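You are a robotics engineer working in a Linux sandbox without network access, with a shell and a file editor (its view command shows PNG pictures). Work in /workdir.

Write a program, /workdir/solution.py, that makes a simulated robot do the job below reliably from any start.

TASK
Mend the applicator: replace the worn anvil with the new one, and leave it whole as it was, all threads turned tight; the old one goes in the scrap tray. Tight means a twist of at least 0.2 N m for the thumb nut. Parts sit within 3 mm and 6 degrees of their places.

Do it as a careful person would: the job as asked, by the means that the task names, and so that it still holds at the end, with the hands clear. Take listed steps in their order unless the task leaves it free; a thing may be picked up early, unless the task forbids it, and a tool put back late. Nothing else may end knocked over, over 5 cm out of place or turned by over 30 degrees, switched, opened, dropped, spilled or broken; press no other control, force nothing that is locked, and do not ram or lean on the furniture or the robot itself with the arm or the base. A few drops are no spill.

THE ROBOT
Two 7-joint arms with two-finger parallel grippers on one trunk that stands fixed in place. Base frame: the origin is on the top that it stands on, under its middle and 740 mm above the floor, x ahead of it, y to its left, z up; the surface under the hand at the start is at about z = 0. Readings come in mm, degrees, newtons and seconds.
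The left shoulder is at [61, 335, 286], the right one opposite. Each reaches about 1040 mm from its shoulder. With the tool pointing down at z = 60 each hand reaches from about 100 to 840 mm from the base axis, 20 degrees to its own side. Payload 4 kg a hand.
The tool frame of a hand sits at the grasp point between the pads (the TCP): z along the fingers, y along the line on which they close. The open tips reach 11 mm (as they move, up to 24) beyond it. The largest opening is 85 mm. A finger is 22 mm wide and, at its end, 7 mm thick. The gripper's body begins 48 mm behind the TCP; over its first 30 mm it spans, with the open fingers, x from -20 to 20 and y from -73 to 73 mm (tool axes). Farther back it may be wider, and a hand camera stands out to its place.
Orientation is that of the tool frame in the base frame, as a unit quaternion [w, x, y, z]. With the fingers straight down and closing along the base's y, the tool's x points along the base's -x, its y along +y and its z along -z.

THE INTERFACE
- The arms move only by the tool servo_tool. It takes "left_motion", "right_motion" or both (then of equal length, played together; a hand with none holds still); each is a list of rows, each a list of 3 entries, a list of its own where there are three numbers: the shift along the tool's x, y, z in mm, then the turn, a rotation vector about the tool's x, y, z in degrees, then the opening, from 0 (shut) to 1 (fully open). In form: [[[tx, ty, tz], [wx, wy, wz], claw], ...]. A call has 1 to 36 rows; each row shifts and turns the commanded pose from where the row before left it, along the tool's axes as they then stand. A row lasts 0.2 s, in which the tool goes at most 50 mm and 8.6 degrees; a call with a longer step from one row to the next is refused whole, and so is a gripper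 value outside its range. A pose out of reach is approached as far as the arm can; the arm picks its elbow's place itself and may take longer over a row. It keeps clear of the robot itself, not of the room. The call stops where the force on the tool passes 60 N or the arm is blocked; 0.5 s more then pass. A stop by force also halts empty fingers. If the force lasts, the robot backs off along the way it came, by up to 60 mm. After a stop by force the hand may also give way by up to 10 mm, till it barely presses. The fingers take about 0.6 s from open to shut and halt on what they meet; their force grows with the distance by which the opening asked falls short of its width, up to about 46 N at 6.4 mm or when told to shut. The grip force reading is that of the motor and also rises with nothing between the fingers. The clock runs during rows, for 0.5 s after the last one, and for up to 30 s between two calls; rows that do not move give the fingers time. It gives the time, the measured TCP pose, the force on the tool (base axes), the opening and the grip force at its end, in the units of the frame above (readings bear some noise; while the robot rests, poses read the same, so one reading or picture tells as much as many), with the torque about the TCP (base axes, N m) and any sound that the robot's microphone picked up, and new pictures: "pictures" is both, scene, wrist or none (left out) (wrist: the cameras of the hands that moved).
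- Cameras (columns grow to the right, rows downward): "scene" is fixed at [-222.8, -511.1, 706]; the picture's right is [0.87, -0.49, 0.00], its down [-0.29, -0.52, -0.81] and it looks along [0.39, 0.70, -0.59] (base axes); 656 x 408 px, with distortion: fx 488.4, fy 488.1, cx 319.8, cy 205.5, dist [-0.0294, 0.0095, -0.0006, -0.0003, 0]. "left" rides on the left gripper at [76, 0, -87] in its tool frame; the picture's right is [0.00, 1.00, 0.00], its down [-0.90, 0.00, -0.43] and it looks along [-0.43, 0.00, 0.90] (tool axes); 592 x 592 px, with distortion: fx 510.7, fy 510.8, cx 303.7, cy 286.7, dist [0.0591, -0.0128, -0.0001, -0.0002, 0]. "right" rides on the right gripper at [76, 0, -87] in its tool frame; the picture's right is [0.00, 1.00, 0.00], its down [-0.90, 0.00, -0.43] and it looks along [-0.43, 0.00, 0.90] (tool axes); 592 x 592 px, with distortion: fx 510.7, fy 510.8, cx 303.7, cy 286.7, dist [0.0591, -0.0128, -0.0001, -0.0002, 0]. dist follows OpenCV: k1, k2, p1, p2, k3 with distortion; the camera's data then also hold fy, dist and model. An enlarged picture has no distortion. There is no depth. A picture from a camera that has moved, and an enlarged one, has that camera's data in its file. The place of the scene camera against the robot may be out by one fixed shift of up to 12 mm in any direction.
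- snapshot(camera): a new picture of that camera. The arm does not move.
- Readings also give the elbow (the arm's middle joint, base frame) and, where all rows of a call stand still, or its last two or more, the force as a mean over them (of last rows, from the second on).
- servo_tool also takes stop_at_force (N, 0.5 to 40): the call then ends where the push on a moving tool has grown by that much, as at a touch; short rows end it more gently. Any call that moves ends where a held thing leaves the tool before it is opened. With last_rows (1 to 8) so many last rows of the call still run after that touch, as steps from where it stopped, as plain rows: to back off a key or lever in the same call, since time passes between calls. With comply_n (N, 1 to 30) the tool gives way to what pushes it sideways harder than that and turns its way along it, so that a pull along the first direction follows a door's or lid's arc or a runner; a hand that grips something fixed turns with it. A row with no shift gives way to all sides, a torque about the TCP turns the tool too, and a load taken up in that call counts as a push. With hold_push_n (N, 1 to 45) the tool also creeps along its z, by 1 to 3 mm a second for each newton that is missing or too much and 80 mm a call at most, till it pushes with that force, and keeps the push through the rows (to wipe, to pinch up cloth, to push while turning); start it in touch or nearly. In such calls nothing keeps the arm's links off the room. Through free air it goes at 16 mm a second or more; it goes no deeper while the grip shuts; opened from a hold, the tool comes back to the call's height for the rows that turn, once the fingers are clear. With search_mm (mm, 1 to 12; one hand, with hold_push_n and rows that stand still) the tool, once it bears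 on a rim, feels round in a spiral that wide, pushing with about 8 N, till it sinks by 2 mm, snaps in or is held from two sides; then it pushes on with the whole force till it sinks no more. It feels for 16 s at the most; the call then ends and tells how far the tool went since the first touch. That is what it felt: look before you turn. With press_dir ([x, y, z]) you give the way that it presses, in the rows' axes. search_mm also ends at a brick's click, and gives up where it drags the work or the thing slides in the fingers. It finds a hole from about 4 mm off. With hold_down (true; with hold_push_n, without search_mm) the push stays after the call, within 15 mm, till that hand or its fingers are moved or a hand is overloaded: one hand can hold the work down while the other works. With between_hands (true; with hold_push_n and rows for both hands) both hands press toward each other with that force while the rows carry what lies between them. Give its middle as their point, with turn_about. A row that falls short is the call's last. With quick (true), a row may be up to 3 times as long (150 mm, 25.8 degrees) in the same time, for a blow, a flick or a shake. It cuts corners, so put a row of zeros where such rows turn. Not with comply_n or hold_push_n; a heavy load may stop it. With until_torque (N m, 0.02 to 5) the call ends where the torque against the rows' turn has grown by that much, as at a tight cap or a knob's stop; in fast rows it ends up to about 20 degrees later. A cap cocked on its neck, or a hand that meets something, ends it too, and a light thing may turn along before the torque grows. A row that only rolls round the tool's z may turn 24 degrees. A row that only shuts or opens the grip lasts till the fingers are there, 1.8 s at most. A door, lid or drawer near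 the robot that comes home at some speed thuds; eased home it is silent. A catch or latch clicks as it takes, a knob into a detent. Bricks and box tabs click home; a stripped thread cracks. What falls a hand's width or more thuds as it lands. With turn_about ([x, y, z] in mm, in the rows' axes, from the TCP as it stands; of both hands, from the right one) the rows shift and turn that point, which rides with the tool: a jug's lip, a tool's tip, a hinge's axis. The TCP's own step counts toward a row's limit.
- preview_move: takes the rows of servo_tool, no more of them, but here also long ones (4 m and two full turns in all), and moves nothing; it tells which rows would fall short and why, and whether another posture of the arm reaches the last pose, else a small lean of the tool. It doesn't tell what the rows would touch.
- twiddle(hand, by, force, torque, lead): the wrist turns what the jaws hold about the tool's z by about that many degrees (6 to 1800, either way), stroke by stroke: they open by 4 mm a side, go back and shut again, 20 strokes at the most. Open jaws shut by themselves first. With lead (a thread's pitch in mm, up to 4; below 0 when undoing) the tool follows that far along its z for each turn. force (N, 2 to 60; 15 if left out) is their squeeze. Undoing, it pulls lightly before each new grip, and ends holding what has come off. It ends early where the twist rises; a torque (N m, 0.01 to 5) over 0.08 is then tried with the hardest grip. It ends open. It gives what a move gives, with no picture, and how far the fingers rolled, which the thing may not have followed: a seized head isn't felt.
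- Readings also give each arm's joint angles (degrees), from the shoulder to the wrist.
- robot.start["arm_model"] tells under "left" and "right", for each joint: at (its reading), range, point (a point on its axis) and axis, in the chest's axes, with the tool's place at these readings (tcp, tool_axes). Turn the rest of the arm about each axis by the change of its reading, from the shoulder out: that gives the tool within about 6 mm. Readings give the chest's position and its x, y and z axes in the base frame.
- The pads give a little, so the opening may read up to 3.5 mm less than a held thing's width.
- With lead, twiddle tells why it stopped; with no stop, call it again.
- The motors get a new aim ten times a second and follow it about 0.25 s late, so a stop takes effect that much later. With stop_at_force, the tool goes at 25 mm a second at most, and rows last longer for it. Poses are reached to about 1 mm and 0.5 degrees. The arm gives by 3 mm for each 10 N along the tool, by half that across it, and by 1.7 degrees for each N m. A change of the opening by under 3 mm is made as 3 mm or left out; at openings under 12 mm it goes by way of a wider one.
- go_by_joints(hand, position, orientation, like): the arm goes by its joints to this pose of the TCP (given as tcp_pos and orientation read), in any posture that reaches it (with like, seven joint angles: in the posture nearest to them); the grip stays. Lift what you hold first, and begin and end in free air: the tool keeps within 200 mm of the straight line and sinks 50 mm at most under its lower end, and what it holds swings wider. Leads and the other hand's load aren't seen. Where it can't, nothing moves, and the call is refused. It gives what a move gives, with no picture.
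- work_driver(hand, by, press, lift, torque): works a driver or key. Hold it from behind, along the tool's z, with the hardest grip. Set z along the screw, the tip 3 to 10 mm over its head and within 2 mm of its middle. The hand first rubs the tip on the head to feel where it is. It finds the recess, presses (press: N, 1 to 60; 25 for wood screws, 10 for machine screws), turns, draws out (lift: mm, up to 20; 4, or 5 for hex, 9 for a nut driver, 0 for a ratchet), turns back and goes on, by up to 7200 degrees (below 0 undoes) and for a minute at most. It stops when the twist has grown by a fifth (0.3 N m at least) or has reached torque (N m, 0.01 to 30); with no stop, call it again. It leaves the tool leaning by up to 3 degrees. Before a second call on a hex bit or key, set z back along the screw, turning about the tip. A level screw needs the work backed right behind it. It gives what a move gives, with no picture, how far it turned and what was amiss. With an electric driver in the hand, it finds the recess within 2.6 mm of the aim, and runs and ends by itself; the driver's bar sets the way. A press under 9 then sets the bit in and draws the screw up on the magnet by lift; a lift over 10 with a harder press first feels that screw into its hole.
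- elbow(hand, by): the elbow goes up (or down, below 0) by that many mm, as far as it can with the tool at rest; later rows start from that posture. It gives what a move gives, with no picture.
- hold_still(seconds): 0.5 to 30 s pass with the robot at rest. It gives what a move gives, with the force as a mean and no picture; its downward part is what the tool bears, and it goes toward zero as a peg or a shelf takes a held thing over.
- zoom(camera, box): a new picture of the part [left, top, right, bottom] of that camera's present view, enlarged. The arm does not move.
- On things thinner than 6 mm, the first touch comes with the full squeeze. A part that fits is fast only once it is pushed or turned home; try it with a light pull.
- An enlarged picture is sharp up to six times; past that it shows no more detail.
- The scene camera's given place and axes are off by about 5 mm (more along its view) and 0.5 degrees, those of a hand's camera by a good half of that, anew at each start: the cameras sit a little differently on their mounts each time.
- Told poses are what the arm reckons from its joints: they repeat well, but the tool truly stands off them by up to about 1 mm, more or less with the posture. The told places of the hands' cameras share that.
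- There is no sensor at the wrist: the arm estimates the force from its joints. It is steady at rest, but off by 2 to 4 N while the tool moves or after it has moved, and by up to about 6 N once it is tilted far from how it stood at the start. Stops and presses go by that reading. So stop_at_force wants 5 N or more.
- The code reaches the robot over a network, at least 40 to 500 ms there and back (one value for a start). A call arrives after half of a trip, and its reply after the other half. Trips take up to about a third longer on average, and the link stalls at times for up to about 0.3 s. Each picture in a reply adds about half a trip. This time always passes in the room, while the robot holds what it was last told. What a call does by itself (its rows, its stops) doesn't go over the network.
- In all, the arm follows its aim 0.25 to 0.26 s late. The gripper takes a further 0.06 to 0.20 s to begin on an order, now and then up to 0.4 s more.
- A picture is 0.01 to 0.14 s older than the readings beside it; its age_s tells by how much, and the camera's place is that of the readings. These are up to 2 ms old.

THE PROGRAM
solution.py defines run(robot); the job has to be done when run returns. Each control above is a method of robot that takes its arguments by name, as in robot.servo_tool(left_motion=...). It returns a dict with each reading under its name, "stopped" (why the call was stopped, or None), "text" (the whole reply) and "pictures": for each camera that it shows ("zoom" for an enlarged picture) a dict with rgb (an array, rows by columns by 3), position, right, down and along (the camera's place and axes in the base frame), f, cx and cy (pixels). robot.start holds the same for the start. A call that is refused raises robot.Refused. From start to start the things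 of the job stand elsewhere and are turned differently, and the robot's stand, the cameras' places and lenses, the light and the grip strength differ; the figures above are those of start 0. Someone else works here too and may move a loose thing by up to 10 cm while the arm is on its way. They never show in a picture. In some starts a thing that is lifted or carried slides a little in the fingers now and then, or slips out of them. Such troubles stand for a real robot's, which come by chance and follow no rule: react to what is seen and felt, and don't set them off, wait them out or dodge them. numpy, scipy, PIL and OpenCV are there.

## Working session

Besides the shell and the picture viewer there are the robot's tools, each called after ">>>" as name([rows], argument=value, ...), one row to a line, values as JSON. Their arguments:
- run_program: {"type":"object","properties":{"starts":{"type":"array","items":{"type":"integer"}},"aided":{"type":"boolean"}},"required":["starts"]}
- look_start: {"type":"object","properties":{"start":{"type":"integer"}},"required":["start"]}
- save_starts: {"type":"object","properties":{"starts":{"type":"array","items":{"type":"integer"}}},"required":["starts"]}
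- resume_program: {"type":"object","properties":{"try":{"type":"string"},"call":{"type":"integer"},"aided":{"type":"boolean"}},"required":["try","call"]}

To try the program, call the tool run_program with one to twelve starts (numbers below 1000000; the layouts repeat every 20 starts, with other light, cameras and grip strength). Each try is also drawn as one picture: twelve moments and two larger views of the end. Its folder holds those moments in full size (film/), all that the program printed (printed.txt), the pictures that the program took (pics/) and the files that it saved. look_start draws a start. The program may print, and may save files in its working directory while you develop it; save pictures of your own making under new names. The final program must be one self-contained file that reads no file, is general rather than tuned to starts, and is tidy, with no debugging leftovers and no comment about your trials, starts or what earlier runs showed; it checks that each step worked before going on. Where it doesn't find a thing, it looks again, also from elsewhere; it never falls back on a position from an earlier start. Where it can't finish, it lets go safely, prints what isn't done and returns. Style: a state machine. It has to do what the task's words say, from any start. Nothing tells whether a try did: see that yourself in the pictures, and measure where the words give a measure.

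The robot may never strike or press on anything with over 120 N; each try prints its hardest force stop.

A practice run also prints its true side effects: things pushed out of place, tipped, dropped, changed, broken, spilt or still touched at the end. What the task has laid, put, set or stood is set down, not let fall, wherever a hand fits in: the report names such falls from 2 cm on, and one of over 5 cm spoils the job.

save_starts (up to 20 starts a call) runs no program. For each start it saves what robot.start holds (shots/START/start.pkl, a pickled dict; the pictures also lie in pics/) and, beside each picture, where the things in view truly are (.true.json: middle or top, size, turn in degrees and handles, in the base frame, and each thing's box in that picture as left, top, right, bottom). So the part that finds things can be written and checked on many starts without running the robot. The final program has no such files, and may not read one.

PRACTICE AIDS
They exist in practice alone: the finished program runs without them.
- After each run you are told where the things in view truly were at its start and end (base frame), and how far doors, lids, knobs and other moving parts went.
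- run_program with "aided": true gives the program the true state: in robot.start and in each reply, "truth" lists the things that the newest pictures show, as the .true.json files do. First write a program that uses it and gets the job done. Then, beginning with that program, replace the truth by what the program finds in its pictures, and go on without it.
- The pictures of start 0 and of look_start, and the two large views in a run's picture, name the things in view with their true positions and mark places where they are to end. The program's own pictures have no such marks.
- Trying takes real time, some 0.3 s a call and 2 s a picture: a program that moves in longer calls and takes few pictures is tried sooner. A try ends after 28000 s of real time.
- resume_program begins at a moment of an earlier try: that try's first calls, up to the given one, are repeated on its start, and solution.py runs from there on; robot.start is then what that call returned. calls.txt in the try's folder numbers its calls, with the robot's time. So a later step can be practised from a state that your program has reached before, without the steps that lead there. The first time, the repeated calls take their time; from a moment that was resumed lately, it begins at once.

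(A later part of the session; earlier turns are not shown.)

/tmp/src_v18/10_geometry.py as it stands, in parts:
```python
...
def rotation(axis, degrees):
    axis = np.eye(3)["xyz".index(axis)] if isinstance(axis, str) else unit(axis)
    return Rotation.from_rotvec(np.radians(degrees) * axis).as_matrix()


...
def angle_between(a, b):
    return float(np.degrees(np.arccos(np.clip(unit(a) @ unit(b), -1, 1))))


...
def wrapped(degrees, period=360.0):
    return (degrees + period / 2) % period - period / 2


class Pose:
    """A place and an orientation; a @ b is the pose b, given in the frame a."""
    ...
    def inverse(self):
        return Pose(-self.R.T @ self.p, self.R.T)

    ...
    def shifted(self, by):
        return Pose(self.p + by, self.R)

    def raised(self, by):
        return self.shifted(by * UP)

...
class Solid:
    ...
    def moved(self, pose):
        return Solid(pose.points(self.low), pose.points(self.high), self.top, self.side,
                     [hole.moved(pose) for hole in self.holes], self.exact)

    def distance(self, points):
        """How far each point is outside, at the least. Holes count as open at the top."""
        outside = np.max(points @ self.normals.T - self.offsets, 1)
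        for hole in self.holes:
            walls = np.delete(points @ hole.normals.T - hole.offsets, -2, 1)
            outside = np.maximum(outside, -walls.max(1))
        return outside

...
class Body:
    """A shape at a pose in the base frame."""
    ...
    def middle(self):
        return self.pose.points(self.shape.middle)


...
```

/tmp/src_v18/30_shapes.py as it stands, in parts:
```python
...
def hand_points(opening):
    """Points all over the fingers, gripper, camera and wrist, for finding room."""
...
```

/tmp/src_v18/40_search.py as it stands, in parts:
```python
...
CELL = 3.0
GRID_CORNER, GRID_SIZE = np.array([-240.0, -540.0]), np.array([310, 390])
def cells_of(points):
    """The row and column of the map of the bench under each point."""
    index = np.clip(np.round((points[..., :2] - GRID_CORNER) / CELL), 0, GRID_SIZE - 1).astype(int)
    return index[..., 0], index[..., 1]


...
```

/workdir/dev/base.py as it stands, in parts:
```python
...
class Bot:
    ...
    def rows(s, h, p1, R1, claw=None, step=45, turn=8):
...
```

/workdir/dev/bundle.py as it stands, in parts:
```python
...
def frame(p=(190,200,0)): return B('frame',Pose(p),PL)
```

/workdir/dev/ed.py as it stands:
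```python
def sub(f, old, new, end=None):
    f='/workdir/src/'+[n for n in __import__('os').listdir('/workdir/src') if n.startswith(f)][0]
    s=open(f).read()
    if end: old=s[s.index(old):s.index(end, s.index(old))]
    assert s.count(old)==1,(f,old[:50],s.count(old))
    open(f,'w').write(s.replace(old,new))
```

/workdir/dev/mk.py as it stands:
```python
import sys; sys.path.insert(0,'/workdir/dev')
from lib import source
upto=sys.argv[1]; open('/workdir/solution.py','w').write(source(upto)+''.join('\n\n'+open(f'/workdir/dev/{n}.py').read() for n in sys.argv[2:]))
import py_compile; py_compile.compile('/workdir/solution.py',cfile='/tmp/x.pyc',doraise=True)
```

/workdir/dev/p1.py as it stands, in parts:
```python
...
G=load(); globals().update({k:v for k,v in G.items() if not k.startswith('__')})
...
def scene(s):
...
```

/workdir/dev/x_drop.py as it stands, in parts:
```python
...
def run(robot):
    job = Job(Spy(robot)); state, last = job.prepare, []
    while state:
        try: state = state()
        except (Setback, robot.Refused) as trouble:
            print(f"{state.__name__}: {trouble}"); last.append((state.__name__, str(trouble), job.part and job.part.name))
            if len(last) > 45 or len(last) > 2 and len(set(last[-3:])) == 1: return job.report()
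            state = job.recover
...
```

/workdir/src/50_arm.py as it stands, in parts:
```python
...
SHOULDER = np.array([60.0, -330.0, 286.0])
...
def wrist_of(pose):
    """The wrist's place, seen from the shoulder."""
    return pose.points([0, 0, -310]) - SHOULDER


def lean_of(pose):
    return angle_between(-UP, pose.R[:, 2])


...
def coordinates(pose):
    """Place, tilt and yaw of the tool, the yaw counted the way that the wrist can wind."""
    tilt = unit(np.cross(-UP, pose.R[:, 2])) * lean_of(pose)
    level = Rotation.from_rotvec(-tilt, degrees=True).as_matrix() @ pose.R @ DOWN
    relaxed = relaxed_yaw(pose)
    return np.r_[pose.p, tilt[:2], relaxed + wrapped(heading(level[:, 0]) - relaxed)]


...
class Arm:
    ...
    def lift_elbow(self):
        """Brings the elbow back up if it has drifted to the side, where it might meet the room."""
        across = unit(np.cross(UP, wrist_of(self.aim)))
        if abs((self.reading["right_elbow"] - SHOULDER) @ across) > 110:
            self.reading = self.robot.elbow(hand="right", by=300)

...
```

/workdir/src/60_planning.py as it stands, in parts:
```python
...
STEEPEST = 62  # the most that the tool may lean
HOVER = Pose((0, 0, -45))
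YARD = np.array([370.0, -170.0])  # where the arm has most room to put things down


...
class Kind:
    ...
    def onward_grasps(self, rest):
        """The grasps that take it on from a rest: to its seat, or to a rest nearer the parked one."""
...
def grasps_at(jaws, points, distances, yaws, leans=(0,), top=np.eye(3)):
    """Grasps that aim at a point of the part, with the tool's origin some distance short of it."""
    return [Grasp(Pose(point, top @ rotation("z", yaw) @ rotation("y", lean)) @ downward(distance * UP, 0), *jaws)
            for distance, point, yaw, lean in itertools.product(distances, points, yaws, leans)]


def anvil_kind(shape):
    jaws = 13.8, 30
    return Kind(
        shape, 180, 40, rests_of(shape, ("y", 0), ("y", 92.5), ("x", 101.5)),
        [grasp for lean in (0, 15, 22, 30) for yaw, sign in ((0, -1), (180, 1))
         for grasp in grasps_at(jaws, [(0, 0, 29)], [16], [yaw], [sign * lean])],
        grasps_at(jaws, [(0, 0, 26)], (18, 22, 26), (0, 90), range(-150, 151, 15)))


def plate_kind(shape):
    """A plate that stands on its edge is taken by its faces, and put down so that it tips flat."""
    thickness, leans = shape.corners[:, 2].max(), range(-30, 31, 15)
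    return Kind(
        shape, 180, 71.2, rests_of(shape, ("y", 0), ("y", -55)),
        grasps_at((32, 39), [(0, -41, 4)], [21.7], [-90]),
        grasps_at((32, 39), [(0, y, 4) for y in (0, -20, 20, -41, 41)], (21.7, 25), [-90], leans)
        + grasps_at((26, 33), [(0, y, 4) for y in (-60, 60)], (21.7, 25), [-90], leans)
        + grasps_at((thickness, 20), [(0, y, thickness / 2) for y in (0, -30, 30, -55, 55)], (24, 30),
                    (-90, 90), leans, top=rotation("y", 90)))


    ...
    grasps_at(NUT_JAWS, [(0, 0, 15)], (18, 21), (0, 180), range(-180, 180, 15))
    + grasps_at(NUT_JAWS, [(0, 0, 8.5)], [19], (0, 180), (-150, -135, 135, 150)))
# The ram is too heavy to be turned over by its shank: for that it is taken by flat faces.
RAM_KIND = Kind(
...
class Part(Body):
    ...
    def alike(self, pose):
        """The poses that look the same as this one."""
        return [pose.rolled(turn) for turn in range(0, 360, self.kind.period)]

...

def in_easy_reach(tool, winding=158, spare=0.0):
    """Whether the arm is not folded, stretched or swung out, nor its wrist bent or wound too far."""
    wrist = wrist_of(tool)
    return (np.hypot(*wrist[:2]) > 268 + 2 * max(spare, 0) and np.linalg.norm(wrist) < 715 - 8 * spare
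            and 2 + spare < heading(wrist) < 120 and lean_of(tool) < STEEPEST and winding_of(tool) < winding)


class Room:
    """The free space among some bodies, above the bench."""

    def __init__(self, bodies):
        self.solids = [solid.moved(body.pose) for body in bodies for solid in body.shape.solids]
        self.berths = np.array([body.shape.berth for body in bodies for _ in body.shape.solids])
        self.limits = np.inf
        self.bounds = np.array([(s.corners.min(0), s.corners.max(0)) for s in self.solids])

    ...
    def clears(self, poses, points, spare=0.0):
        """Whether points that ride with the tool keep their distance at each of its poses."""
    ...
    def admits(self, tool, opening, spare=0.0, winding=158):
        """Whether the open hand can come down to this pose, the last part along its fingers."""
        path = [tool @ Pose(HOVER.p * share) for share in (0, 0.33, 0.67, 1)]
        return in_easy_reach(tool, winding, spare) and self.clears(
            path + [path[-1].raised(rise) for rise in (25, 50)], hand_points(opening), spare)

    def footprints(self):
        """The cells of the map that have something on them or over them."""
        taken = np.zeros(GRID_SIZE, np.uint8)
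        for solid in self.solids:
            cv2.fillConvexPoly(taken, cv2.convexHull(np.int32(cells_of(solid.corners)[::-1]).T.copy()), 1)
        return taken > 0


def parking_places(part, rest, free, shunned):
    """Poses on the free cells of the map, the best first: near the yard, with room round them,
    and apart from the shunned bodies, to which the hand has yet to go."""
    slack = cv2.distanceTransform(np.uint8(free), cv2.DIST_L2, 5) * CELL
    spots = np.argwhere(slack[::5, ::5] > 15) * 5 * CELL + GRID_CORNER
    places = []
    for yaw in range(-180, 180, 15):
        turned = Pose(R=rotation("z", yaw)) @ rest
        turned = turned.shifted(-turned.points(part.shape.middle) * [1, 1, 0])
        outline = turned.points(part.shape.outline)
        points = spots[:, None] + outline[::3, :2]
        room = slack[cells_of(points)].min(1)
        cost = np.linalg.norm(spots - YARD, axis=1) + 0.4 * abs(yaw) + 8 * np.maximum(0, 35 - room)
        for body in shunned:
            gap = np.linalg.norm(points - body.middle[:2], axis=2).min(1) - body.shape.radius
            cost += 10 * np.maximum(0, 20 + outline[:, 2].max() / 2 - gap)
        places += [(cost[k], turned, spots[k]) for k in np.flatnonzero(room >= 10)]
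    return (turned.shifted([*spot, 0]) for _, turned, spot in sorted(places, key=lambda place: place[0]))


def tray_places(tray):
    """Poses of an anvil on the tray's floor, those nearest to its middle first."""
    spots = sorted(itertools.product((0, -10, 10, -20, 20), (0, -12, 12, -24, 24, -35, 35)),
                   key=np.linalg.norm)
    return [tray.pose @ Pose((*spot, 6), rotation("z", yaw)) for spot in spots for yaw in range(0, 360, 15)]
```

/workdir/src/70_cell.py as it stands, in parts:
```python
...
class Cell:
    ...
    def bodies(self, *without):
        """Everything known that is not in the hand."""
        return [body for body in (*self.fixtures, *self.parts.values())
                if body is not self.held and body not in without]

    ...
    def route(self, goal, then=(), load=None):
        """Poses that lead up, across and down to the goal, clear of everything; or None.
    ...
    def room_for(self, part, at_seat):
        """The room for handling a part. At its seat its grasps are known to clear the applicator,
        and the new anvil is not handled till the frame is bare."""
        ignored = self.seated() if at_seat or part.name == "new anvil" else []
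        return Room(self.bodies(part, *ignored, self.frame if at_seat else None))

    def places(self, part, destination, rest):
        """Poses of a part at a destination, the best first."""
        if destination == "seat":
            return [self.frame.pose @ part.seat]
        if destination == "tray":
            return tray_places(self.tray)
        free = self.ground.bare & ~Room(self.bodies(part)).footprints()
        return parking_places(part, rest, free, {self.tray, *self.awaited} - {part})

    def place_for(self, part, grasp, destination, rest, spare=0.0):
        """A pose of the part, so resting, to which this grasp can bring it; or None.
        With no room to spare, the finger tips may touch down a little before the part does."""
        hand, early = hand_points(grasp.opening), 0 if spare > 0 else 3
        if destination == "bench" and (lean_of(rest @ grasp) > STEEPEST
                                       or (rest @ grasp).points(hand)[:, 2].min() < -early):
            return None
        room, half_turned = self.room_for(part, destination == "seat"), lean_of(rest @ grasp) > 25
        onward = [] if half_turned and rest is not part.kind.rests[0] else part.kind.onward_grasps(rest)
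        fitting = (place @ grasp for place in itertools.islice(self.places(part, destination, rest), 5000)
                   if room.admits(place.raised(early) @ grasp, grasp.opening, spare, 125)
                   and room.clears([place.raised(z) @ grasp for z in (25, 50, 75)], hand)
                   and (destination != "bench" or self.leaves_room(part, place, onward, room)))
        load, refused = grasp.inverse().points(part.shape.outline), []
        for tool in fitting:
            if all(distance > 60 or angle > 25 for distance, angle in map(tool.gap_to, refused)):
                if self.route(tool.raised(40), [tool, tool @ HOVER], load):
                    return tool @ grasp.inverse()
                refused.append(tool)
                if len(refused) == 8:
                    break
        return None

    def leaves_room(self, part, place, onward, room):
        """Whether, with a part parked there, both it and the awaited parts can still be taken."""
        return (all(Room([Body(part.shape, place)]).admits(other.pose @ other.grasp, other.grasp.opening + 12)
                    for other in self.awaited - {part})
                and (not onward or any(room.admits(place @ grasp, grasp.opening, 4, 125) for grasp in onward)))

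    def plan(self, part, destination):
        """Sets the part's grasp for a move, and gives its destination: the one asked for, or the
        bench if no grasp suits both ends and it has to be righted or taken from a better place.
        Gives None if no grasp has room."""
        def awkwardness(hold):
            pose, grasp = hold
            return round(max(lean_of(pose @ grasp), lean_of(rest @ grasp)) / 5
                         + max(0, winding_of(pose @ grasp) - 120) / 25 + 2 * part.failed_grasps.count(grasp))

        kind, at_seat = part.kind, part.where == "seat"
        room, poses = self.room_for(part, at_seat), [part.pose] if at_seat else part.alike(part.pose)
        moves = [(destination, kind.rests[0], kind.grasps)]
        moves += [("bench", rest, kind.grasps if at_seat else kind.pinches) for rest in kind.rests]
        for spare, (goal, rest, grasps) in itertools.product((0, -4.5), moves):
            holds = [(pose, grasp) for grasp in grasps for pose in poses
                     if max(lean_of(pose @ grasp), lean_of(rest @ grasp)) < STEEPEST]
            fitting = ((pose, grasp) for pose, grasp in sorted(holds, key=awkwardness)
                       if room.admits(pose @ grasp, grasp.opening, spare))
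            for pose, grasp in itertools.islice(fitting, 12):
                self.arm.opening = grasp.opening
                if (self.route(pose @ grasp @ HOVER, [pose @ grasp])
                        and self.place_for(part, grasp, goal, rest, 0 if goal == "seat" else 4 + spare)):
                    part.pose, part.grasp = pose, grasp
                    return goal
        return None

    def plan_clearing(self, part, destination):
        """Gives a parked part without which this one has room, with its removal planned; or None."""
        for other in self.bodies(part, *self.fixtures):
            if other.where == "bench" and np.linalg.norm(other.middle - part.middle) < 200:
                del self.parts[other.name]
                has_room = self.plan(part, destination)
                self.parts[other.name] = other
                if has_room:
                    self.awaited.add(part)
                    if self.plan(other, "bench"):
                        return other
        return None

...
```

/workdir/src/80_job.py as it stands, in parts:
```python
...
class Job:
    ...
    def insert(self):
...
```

```bash
cd /workdir/dev; export OMP_NUM_THREADS=1; python - <<'E'
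from ed import sub
sub('50','''        if abs((self.reading["right_elbow"] - SHOULDER) @ across) > 110:''','''        if not -70 < (self.reading["right_elbow"] - SHOULDER) @ across < 110:''')
sub('60','def in_easy_reach(','''def in_easy_reach(tool, winding=158, spare=0.0, shifts=0.0):
    """Whether the arm is not folded, stretched or swung out, nor its wrist bent or wound too far,
    with the tool at this pose or at each of some shifts from it."""
    x, y, z = (wrist_of(tool) + shifts).T
    out, bearing = np.hypot(x, y), np.degrees(np.arctan2(y, x))
    return ((out > min(268 + 5 * spare, 276)) & (np.hypot(out, z) < min(715 - 8 * spare, 725))
            & (bearing > 2 * max(spare, 0) - 4) & (bearing < 120) & (lean_of(tool) < STEEPEST)
            & (np.abs(wrapped(coordinates(tool)[5] - bearing + 180)) < winding))


''',end='class Room')
sub('60','def parking_places(','''def parking_places(part, rest, free, shunned, reachable):
    """Poses on the free cells of the map, the best first: near the yard, with room round them,
    and apart from the shunned bodies, to which the hand has yet to go."""
    slack = cv2.distanceTransform(np.uint8(free), cv2.DIST_L2, 5) * CELL
    grid = np.pad(np.argwhere(slack[::5, ::5] > 15) * 5 * CELL + GRID_CORNER, ((0, 0), (0, 1)))
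    places = []
    for yaw in range(-180, 180, 15):
        turned = Pose(R=rotation("z", yaw)) @ rest
        turned = turned.shifted(-turned.points(part.shape.middle) * [1, 1, 0])
        spots, outline = grid[reachable(turned, grid)], turned.points(part.shape.outline)
        points = spots[:, None, :2] + outline[::3, :2]
        room = slack[cells_of(points)].min(1)
        cost = np.linalg.norm(spots - YARD, axis=1) + 0.4 * abs(yaw) + 8 * np.maximum(0, 35 - room)
        for body in shunned:
            gap = np.linalg.norm(points - body.middle[:2], axis=2).min(1) - body.shape.radius
            cost += 10 * np.maximum(0, 20 + outline[:, 2].max() / 2 - gap)
        places += [(cost[k], turned, spots[k]) for k in np.flatnonzero(room >= 10)]
    return (turned.shifted(spot) for _, turned, spot in sorted(places, key=lambda place: place[0]))


''',end='def tray_places')
sub('60','YARD = np.array([370.0, -170.0])','YARD = np.array([370.0, -170.0, 0.0])')
sub('60','''        grasps_at(jaws, [(0, 0, 26)], (18, 22, 26), (0, 90), range(-150, 151, 15)))''','''        grasps_at((13, 24), [(0, 0, 26)], (18, 22, 26), (0, 90), range(-150, 151, 15))
        + grasps_at((13, 24), [(0, 0, 35)], [20], (0, 90), range(-135, 136, 15))
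        + grasps_at((24, 32), [(0, 0, 2)], [20], [0], range(-135, 136, 15))
        + grasps_at((16, 24), [(0, 0, 2)], [20], [90], range(-135, 136, 15))
        + grasps_at((43, 51), [(0, 0, 21.5)], [19], [90], range(-180, 180, 15), top=SIDEWAYS))''')
sub('60','''top=rotation("y", 90)))''','''top=SIDEWAYS))''')
sub('60','''HOVER = Pose((0, 0, -45))
''','''HOVER = Pose((0, 0, -45))
SIDEWAYS = rotation("y", 90)
''')
sub('60','''(-150, -135, 135, 150)))''','''(-150, -135, 135, 150))
    + grasps_at((21.4, 29), [(0, 0, 10.7)], [18], (-90, 90), range(-30, 31, 15), top=rotation("y", -90)))''')
sub('70','    def places(','''    def place_for(self, part, grasp, destination, rest, spare=0.0):
        """A pose of the part, so resting, to which this grasp can bring it; or None.
        With no room to spare, the finger tips may touch down a little before the part does."""
        def reachable(place, shifts):
            further = [in_easy_reach(place @ other, 125, spare, shifts) for other in onward]
            return in_easy_reach(place @ grasp, 125, spare, shifts) & (not onward or np.any(further, 0))

        def suits(place):
            tool = place @ grasp
            return (room.admits(tool.raised(early), grasp.opening, spare, 125)
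                    and room.clears([tool.raised(z) for z in (25, 50, 75)], hand)
                    and (not onward or any(room.admits(place @ g, g.opening, spare, 125) for g in onward))
                    and (destination != "bench" or self.spares_awaited(part, place)))

        hand, early, onward = hand_points(grasp.opening), 0 if spare > 0 else 3, []
        room = self.room_for(part, destination == "seat")
        if destination == "bench":
            if (rest @ grasp).points(hand)[:, 2].min() < -early:
                return None
            if rest is part.kind.rests[0] or angle_between(part.pose.R[2], rest.R[2]) < 45:
                onward = part.kind.onward_grasps(rest)
            free = self.ground.bare & ~Room(self.bodies(part)).footprints()
            places = parking_places(part, rest, free, {self.tray, *self.awaited} - {part}, reachable)
        else:
            places = tray_places(self.tray) if destination == "tray" else [self.frame.pose @ part.seat]
        load, refused = grasp.inverse().points(part.shape.outline), []
        for place in filter(suits, itertools.islice(places, 5000)):
            tool = place @ grasp
            if all(distance > 60 or angle > 25 for distance, angle in map(tool.gap_to, refused)):
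                if self.route(tool.raised(40), [tool, tool @ HOVER], load):
                    return place
                refused.append(tool)
                if len(refused) == 8:
                    break
        return None

    def spares_awaited(self, part, place):
        """Whether, with a part parked there, the awaited parts can still be taken."""
        return all(Room([Body(part.shape, place)]).clears(way_in(other.pose @ other.grasp),
                                                          hand_points(other.grasp.opening + 12))
                   for other in self.awaited - {part})

''',end='    def plan(')
sub('60','''        path = [tool @ Pose(HOVER.p * share) for share in (0, 0.33, 0.67, 1)]
        return in_easy_reach(tool, winding, spare) and self.clears(
            path + [path[-1].raised(rise) for rise in (25, 50)], hand_points(opening), spare)
''','''        return in_easy_reach(tool, winding, spare) and self.clears(way_in(tool), hand_points(opening), spare)
''')
sub('60','''        """Whether the open hand can come down to this pose, the last part along its fingers."""
''','''        """Whether the open hand can get to this pose."""
''')
sub('60','''class Room:''','''def way_in(tool):
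    """Poses by which the hand comes down to this one, the last part along its fingers."""
    path = [tool @ Pose(HOVER.p * share) for share in (0, 0.33, 0.67, 1)]
    return path + [path[-1].raised(rise) for rise in (25, 50)]


class Room:''')
sub('70','''            for pose, grasp in itertools.islice(fitting, 12):
''','''            placeless = set()
            for pose, grasp in itertools.islice((hold for hold in fitting if hold[1] not in placeless), 12):
                part.pose, self.arm.opening = pose, grasp.opening
                if self.route(pose @ grasp @ HOVER, [pose @ grasp]):
                    if self.place_for(part, grasp, goal, rest, 0 if goal == "seat" else 4 + spare):
                        part.grasp = grasp
                        return goal
                    placeless.add(grasp)
        return None

''',end='    def plan_clearing')
E
(timeout 570 python p5.py 1 20 23 26 28 30 21 22 24 25 29 > /tmp/a.txt 2>&1 &  timeout 570 python p5.py 1 31 33 37 39 27 32 34 35 36 38 > /tmp/b.txt 2>&1; wait); cat /tmp/a.txt /tmp/b.txt | cut -c1-150
```

```text
20 13 far nut seat rest 1 [395. -91.  13.] FAIL no grasp of the far nut has room 3s
20 14 near nut seat rest 1 [ 239. -102.   13.] FAIL no grasp of the near nut has room 3s
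23 17 ram bench rest 1 [ 232. -247.   17.] FAIL no grasp of the ram has room 0s
23 18 ram bench rest 2 [ 330. -239.   17.] FAIL no grasp of the ram has room 0s
23 19 near nut bench rest 1 [105.  16.  13.] FAIL no grasp of the near nut has room 2s
23 31 ram seat rest 3 [ 289. -219.   36.] FAIL no grasp of the ram has room 0s
23 32 ram seat rest 0 [ 223. -215.   33.] FAIL no grasp of the ram has room 0s
28 51 ram bench rest 1 [ 270. -189.   17.] FAIL no grasp of the ram has room 0s
28 57 worn anvil tray rest 2 [  95. -192.   10.] FAIL no grasp of the worn anvil has room 0s
22 106 worn anvil tray rest 1 [90. 51.  8.] FAIL no grasp of the worn anvil has room 0s
24 128 near nut seat rest 1 [188. -39.  13.] FAIL no grasp of the near nut has room 1s
25 132 ram bench rest 3 [385. -94.  36.] FAIL no grasp of the ram has room 0s
29 153 worn anvil tray rest 2 [69. 37. 10.] FAIL no grasp of the worn anvil has room 1s
29 154 worn anvil tray rest 2 [100. -33.  10.] FAIL no grasp of the worn anvil has room 0s
bad 14 of 162
31 13 far nut seat rest 2 [ 324. -214.   11.] far >b2(0,0) far >b1(45,45) far >b1(0,0) far >b0(45,45) far >s0(0,0) 6s
33 27 keeper seat rest 0 [ 256. -192.    5.] FAIL no grasp of the keeper has room 1s
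33 32 ram seat rest 1 [ 209. -163.   17.] FAIL no grasp of the ram has room 0s
37 40 worn anvil tray rest 2 [109. -12.  10.] new >b0(30,30) worn>b2(3,3) worn>b0(41,60) worn>b0(0,0) worn>t0(15,15) 4s
39 51 near nut bench rest 2 [ 183. -163.   17.] FAIL no grasp of the near nut has room 3s
39 62 near nut seat rest 1 [257. -84.  13.] FAIL no grasp of the near nut has room 3s
39 64 ram seat rest 1 [ 280. -246.   17.] FAIL no grasp of the ram has room 0s
27 74 new anvil seat rest 2 [ 90. -29.  10.] FAIL no grasp of the new anvil has room 0s
32 87 worn anvil tray rest 2 [ 97. 116.  10.] FAIL no grasp of the worn anvil has room 1s
34 99 near nut bench rest 0 [235. -63.  11.] LATER? 2s
34 104 worn anvil tray rest 2 [109. -77.  10.] FAIL no grasp of the worn anvil has room 0s
34 109 far nut seat rest 2 [ 339. -130.   11.] far >b2(0,0) far >b1(45,45) far >b1(15,15) far >b0(45,45) far >s0(0,0) 5s
35 120 worn anvil tray rest 1 [  95. -156.    8.] FAIL no grasp of the worn anvil has room 0s
bad 9 of 162
```

```bash
cd /workdir/dev; export OMP_NUM_THREADS=1; cat > g3.py <<'E'
import sys; sys.path.insert(0,'/workdir/dev')
from p5 import *
def why(c,part,n=3):
    kind=part.kind; names={id(v):k for k,v in G.items() if isinstance(v,Shape)}; bodies=[b for b in c.bodies(part)]; rows=[]; S=[[s.moved(b.pose) for s in b.shape.solids] for b in bodies]
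    for pose in part.alike(part.pose):
        for g in kind.pinches:
            t=pose@g
            if lean_of(t)>62: continue
            pts=np.vstack([p.points(hand_points(g.opening)) for p in way_in(t)])
            if pts[:,2].min()<-3: continue
            d={names.get(id(b.shape),'trunk'):round(min(s.distance(pts).min() for s in ss)-b.shape.berth+6,1) for b,ss in zip(bodies,S)}; d['bench']=round(pts[:,2].min()+1.5,1); ok=in_easy_reach(t,158,-4.5)
            rows.append((min(d.values())-10*(not ok),np.round(coordinates(t)).astype(int), ok, int(np.hypot(*wrist_of(t)[:2])),g.width,{k:float(v) for k,v in d.items() if v<1.5}))
    for r in sorted(rows,key=lambda r:-r[0])[:n]: print('  ',*r[1:])
def load(a):
    s,P,name=pickle.load(open(f'/tmp/mc_{a}.pkl','rb')); job=scene(s); c=job.cell; c.ground.bare|=(c.ground.bench>0)
    for n,(p,R,w) in P.items(): c.parts[n].pose,c.parts[n].where=Pose(p,R),w
    return job,c,c.parts[name]
if __name__=='__main__':
  for a in sys.argv[1:]:
    job,c,p=load(a); print(a,p.name,p.middle.round()); why(c,p)
E
python g3.py 20_13 20_14 24_128 39_62 23_18 28_51 39_64 33_27 25_132 33_32 39_51 35_120
```

```text
20_13 far nut [395. -91.  13.]
   [384 -95  31  20 -23 -49] True 246 25.6 {'LEAFLET': 0.5, 'bench': 0.5}
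   [384 -95  31  20 -23 -49] True 246 25.6 {'LEAFLET': 0.5, 'bench': 0.5}
   [ 384  -95   31   20  -23 -229] True 246 25.6 {'LEAFLET': 0.5, 'RAM': -0.1, 'bench': 0.5}
20_14 near nut [ 239. -102.   13.]
   [ 251 -106   26   13   43  -17] True 431 21.4 {'TRAY': 1.4}
   [ 251 -106   26   13   43  -17] True 431 21.4 {'TRAY': 1.4}
   [ 251 -106   26   13   43  -17] True 431 21.4 {'TRAY': 1.4}
24_128 near nut [188. -39.  13.]
   [ 187  -43   31    0    0 -108] True 313 25.6 {'TRAY': -1.0}
   [ 187  -43   34    0    0 -108] True 313 25.6 {'TRAY': -1.0}
   [ 185  -32   30  -33   -4 -112] True 478 25.6 {'TRAY': -1.0, 'bench': 0.9}
39_62 near nut [257. -84.  13.]
   [257 -72  31 -28 -11  22] True 424 25.6 {'LEAFLET': -2.8, 'TRAY': -0.4, 'bench': 0.5}
   [257 -72  31 -28 -11  22] True 424 25.6 {'LEAFLET': -2.8, 'TRAY': -0.4, 'bench': 0.5}
   [ 250  -82   30   -1  -33 -154] True 255 25.6 {'LEAFLET': -2.9, 'TRAY': -0.9, 'bench': 0.9}
23_18 ram [ 330. -239.   17.]
   [ 317 -239   26    0   -4 -180] True 252 74 {'LEAFLET': -32.5}
   [ 318 -239   26    0    5 -180] True 299 74 {'LEAFLET': -33.9}
   [ 310 -239   22    0  -58 -180] False 89 74 {'trunk': -4.9, 'LEAFLET': -27.0}
28_51 ram [ 270. -189.   17.]
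   [ 265 -179   26    5    2 -248] True 249 74 {'TRAY': -0.3}
   [ 265 -179   26    5    2  -68] True 249 74 {'TRAY': -0.3}
   [ 265 -177   26   -4   -2 -248] True 261 74 {'TRAY': -0.6}
39_64 ram [ 280. -246.   17.]
   [ 290 -236   26   -9    9 -316] False 314 74 {}
   [ 289 -237   26   -3    3 -316] False 267 74 {}
   [ 257 -239   33    3   -4 -316] False 191 20 {}
33_27 keeper [ 256. -192.    5.]
   [ 256 -192   29    0    0   28] False 239 32 {}
   [ 238 -201   29    0    0   28] False 219 32 {}
   [ 220 -211   29    0    0   28] False 199 32 {}
25_132 ram [385. -94.  36.]
   [395 -93  71   0   0   6] True 410 30 {'LEAFLET': -4.5}
   [ 395  -93   71    0    0 -174] True 410 30 {'LEAFLET': -4.5}
   [ 404  -92   69   -3   29 -174] True 554 30 {'LEAFLET': -20.1}
33_32 ram [ 209. -163.   17.]
   [ 208 -150   26   -4    0 -265] True 249 74 {'LEAFLET': -6.2, 'TRAY': 0.0}
   [ 208 -150   26   -4    0  -85] True 249 74 {'LEAFLET': -6.2, 'TRAY': 0.0}
   [ 189 -176   33    5    0 -265] False 183 20 {'TRAY': -1.1}
39_51 near nut [ 183. -163.   17.]
   [ 181 -150   32  -44   -7  -81] True 406 25.6 {'TRAY': 1.1}
   [ 181 -150   32  -44   -7  -81] True 406 25.6 {'TRAY': 1.1}
   [ 181 -154   35  -30   -5  -81] True 343 25.6 {'TRAY': 0.8}
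35_120 worn anvil [  95. -156.    8.]
   [ 115 -160   22    9   47  -11] True 307 13 {'TRAY': -1.4, 'bench': -0.6}
   [ 115 -160   22    9   47 -191] True 307 13 {'TRAY': -1.4, 'bench': -1.4}
   [ 111 -159   26    6   32  -11] True 256 13 {'TRAY': -1.5, 'bench': 1.2}
```

```bash
cd /workdir/dev; export OMP_NUM_THREADS=1; python - <<'E'
from ed import sub
sub('60','''((out > min(268 + 5 * spare, 276)) &''','''((out > 268 + 2 * spare) &''')
sub('70','''itertools.product((0, -4.5), moves)''','''itertools.product((0, -3, -12), moves)''')
sub('70','''0 if goal == "seat" else 4 + spare)''','''4 if goal != "seat" and spare == 0 else 0)''')
E
(timeout 570 python p5.py 2 20 23 26 28 30 21 22 24 25 29 > /tmp/a.txt 2>&1 &  timeout 570 python p5.py 2 31 33 37 39 27 32 34 35 36 38 > /tmp/b.txt 2>&1; wait); cat /tmp/a.txt /tmp/b.txt | cut -c1-150
```

```text
23 17 ram bench rest 2 [ 308. -232.   17.] FAIL no grasp of the ram has room 0s
23 23 worn anvil tray rest 1 [  51. -144.    8.] FAIL no grasp of the worn anvil has room 1s
23 26 new anvil seat rest 1 [ 77. -77.   8.] FAIL no grasp of the new anvil has room 1s
23 29 far nut seat rest 2 [ 334. -267.   11.] ram>b0(31,31) far >b1(45,45) far >b1(0,0) far >b0(45,45) far >s0(0,0) 10s
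23 31 ram seat rest 2 [ 253. -258.   17.] FAIL no grasp of the ram has room 0s
28 51 ram bench rest 0 [ 355. -154.   33.] LATER? 0s
30 73 worn anvil tray rest 2 [134. -78.  10.] FAIL no grasp of the worn anvil has room 1s
24 130 ram seat rest 2 [ 267. -150.   17.] FAIL no grasp of the ram has room 0s
29 150 far nut bench rest 1 [176. -33.  13.] FAIL no grasp of the far nut has room 2s
bad 7 of 162
33 24 worn anvil tray rest 2 [  45. -185.   10.] FAIL no grasp of the worn anvil has room 1s
33 29 far nut seat rest 2 [ 313. -236.   11.] far >b2(0,0) far >b1(45,45) far >b1(15,0) far >b0(45,45) far >s0(0,0) 10s
33 32 ram seat rest 2 [ 227. -221.   17.] FAIL no grasp of the ram has room 0s
39 51 near nut bench rest 2 [193. -80.  17.] FAIL no grasp of the near nut has room 4s
32 94 near nut seat rest 2 [ 362. -201.   11.] near>b2(15,15) near>b1(45,45) near>b1(0,0) near>b0(45,45) near>s0(0,0) 6s
34 103 worn anvil tray rest 2 [132.  -7.  10.] FAIL no grasp of the worn anvil has room 1s
35 116 far nut bench rest 0 [ 418. -170.   11.] LATER? 4s
bad 4 of 162
```

```bash
cd /workdir/dev; export OMP_NUM_THREADS=1; (python p1.py 20 21 22 23 24 25 26 27 28 29 > /tmp/a.txt &  python p1.py 30 31 32 33 34 35 36 37 38 39 > /tmp/b.txt; wait); cat /tmp/a.txt /tmp/b.txt | sed -E 's/1(19|20), //g' | cut -c1-130; sed -i 's/len(last) > 2 and len(set(last\[-3:\])) == 1/len(last) > 3 and len(set(last[-4:])) == 1/' x_drop.py; python mk.py 99 spy dbg x_drop
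```

```text
0 6s [108, 108, 98, 120] wor>tray lean15 y-0>-180; new>seat lean15 y-158>-0
1 5s [108, 108, 98, 120] wor>tray lean15 y-0>-180; new>seat lean0 y-112>-0
2 5s [108, 108, 98, 120] wor>tray lean15 y-0>-180; new>seat lean0 y-180>-0
3 6s [165, 108, 98, 165] wor>tray lean15 y0>-120; new>seat lean0 y-194>-0
4 5s [108, 108, 98, 120] wor>tray lean15 y-0>-180; new>seat lean0 y-172>-0
5 5s [108, 98, 120] wor>tray lean15 y-0>-180; new>seat lean15 y21>-0
6 7s [108, 80, 98, 120] wor>tray lean15 y0>-120; new>bench lean0 y-163>-255; new>seat lean0 y-165>-0
7 7s [108, 98, 120] wor>tray lean22 y-0>-120; new>seat lean0 y-199>0
8 5s [80, 120] wor>tray lean15 y-0>-180; new>seat lean0 y14>-0
9 6s [108, 108, 98, 120] wor>tray lean15 y-0>-180; new>seat lean0 y-133>-0
10 5s [108, 80, 98, 120] wor>tray lean15 y0>-120; new>seat lean0 y-131>-0
11 5s [80, 120] wor>tray lean15 y0>-135; new>seat lean0 y-159>0
12 5s [108, 108, 98, 120] wor>tray lean15 y-0>-180; new>seat lean0 y-159>-0
13 7s [165, 165, 165, 165] wor>tray lean15 y0>-120; new>seat lean0 y-197>-0
14 5s [108, 108, 98, 120] wor>tray lean15 y-0>-180; new>seat lean15 y63>-0
15 5s [108, 108, 80, 98, 120] wor>tray lean15 y0>-135; new>seat lean0 y9>0
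16 6s [108, 108, 80, 98, 120] wor>tray lean15 y0>-135; new>bench lean0 y-171>-240; new>seat lean0 y-150>0
17 8s [108, 98, 120] wor>tray lean15 y0>-120; new>seat lean22 y46>-180
18 5s [108, 108, 98, 120] wor>tray lean15 y-0>-180; new>seat lean0 y-102>-0
19 6s [108, 80, 120] wor>tray lean15 y-0>-180; new>seat lean0 y14>-0
```

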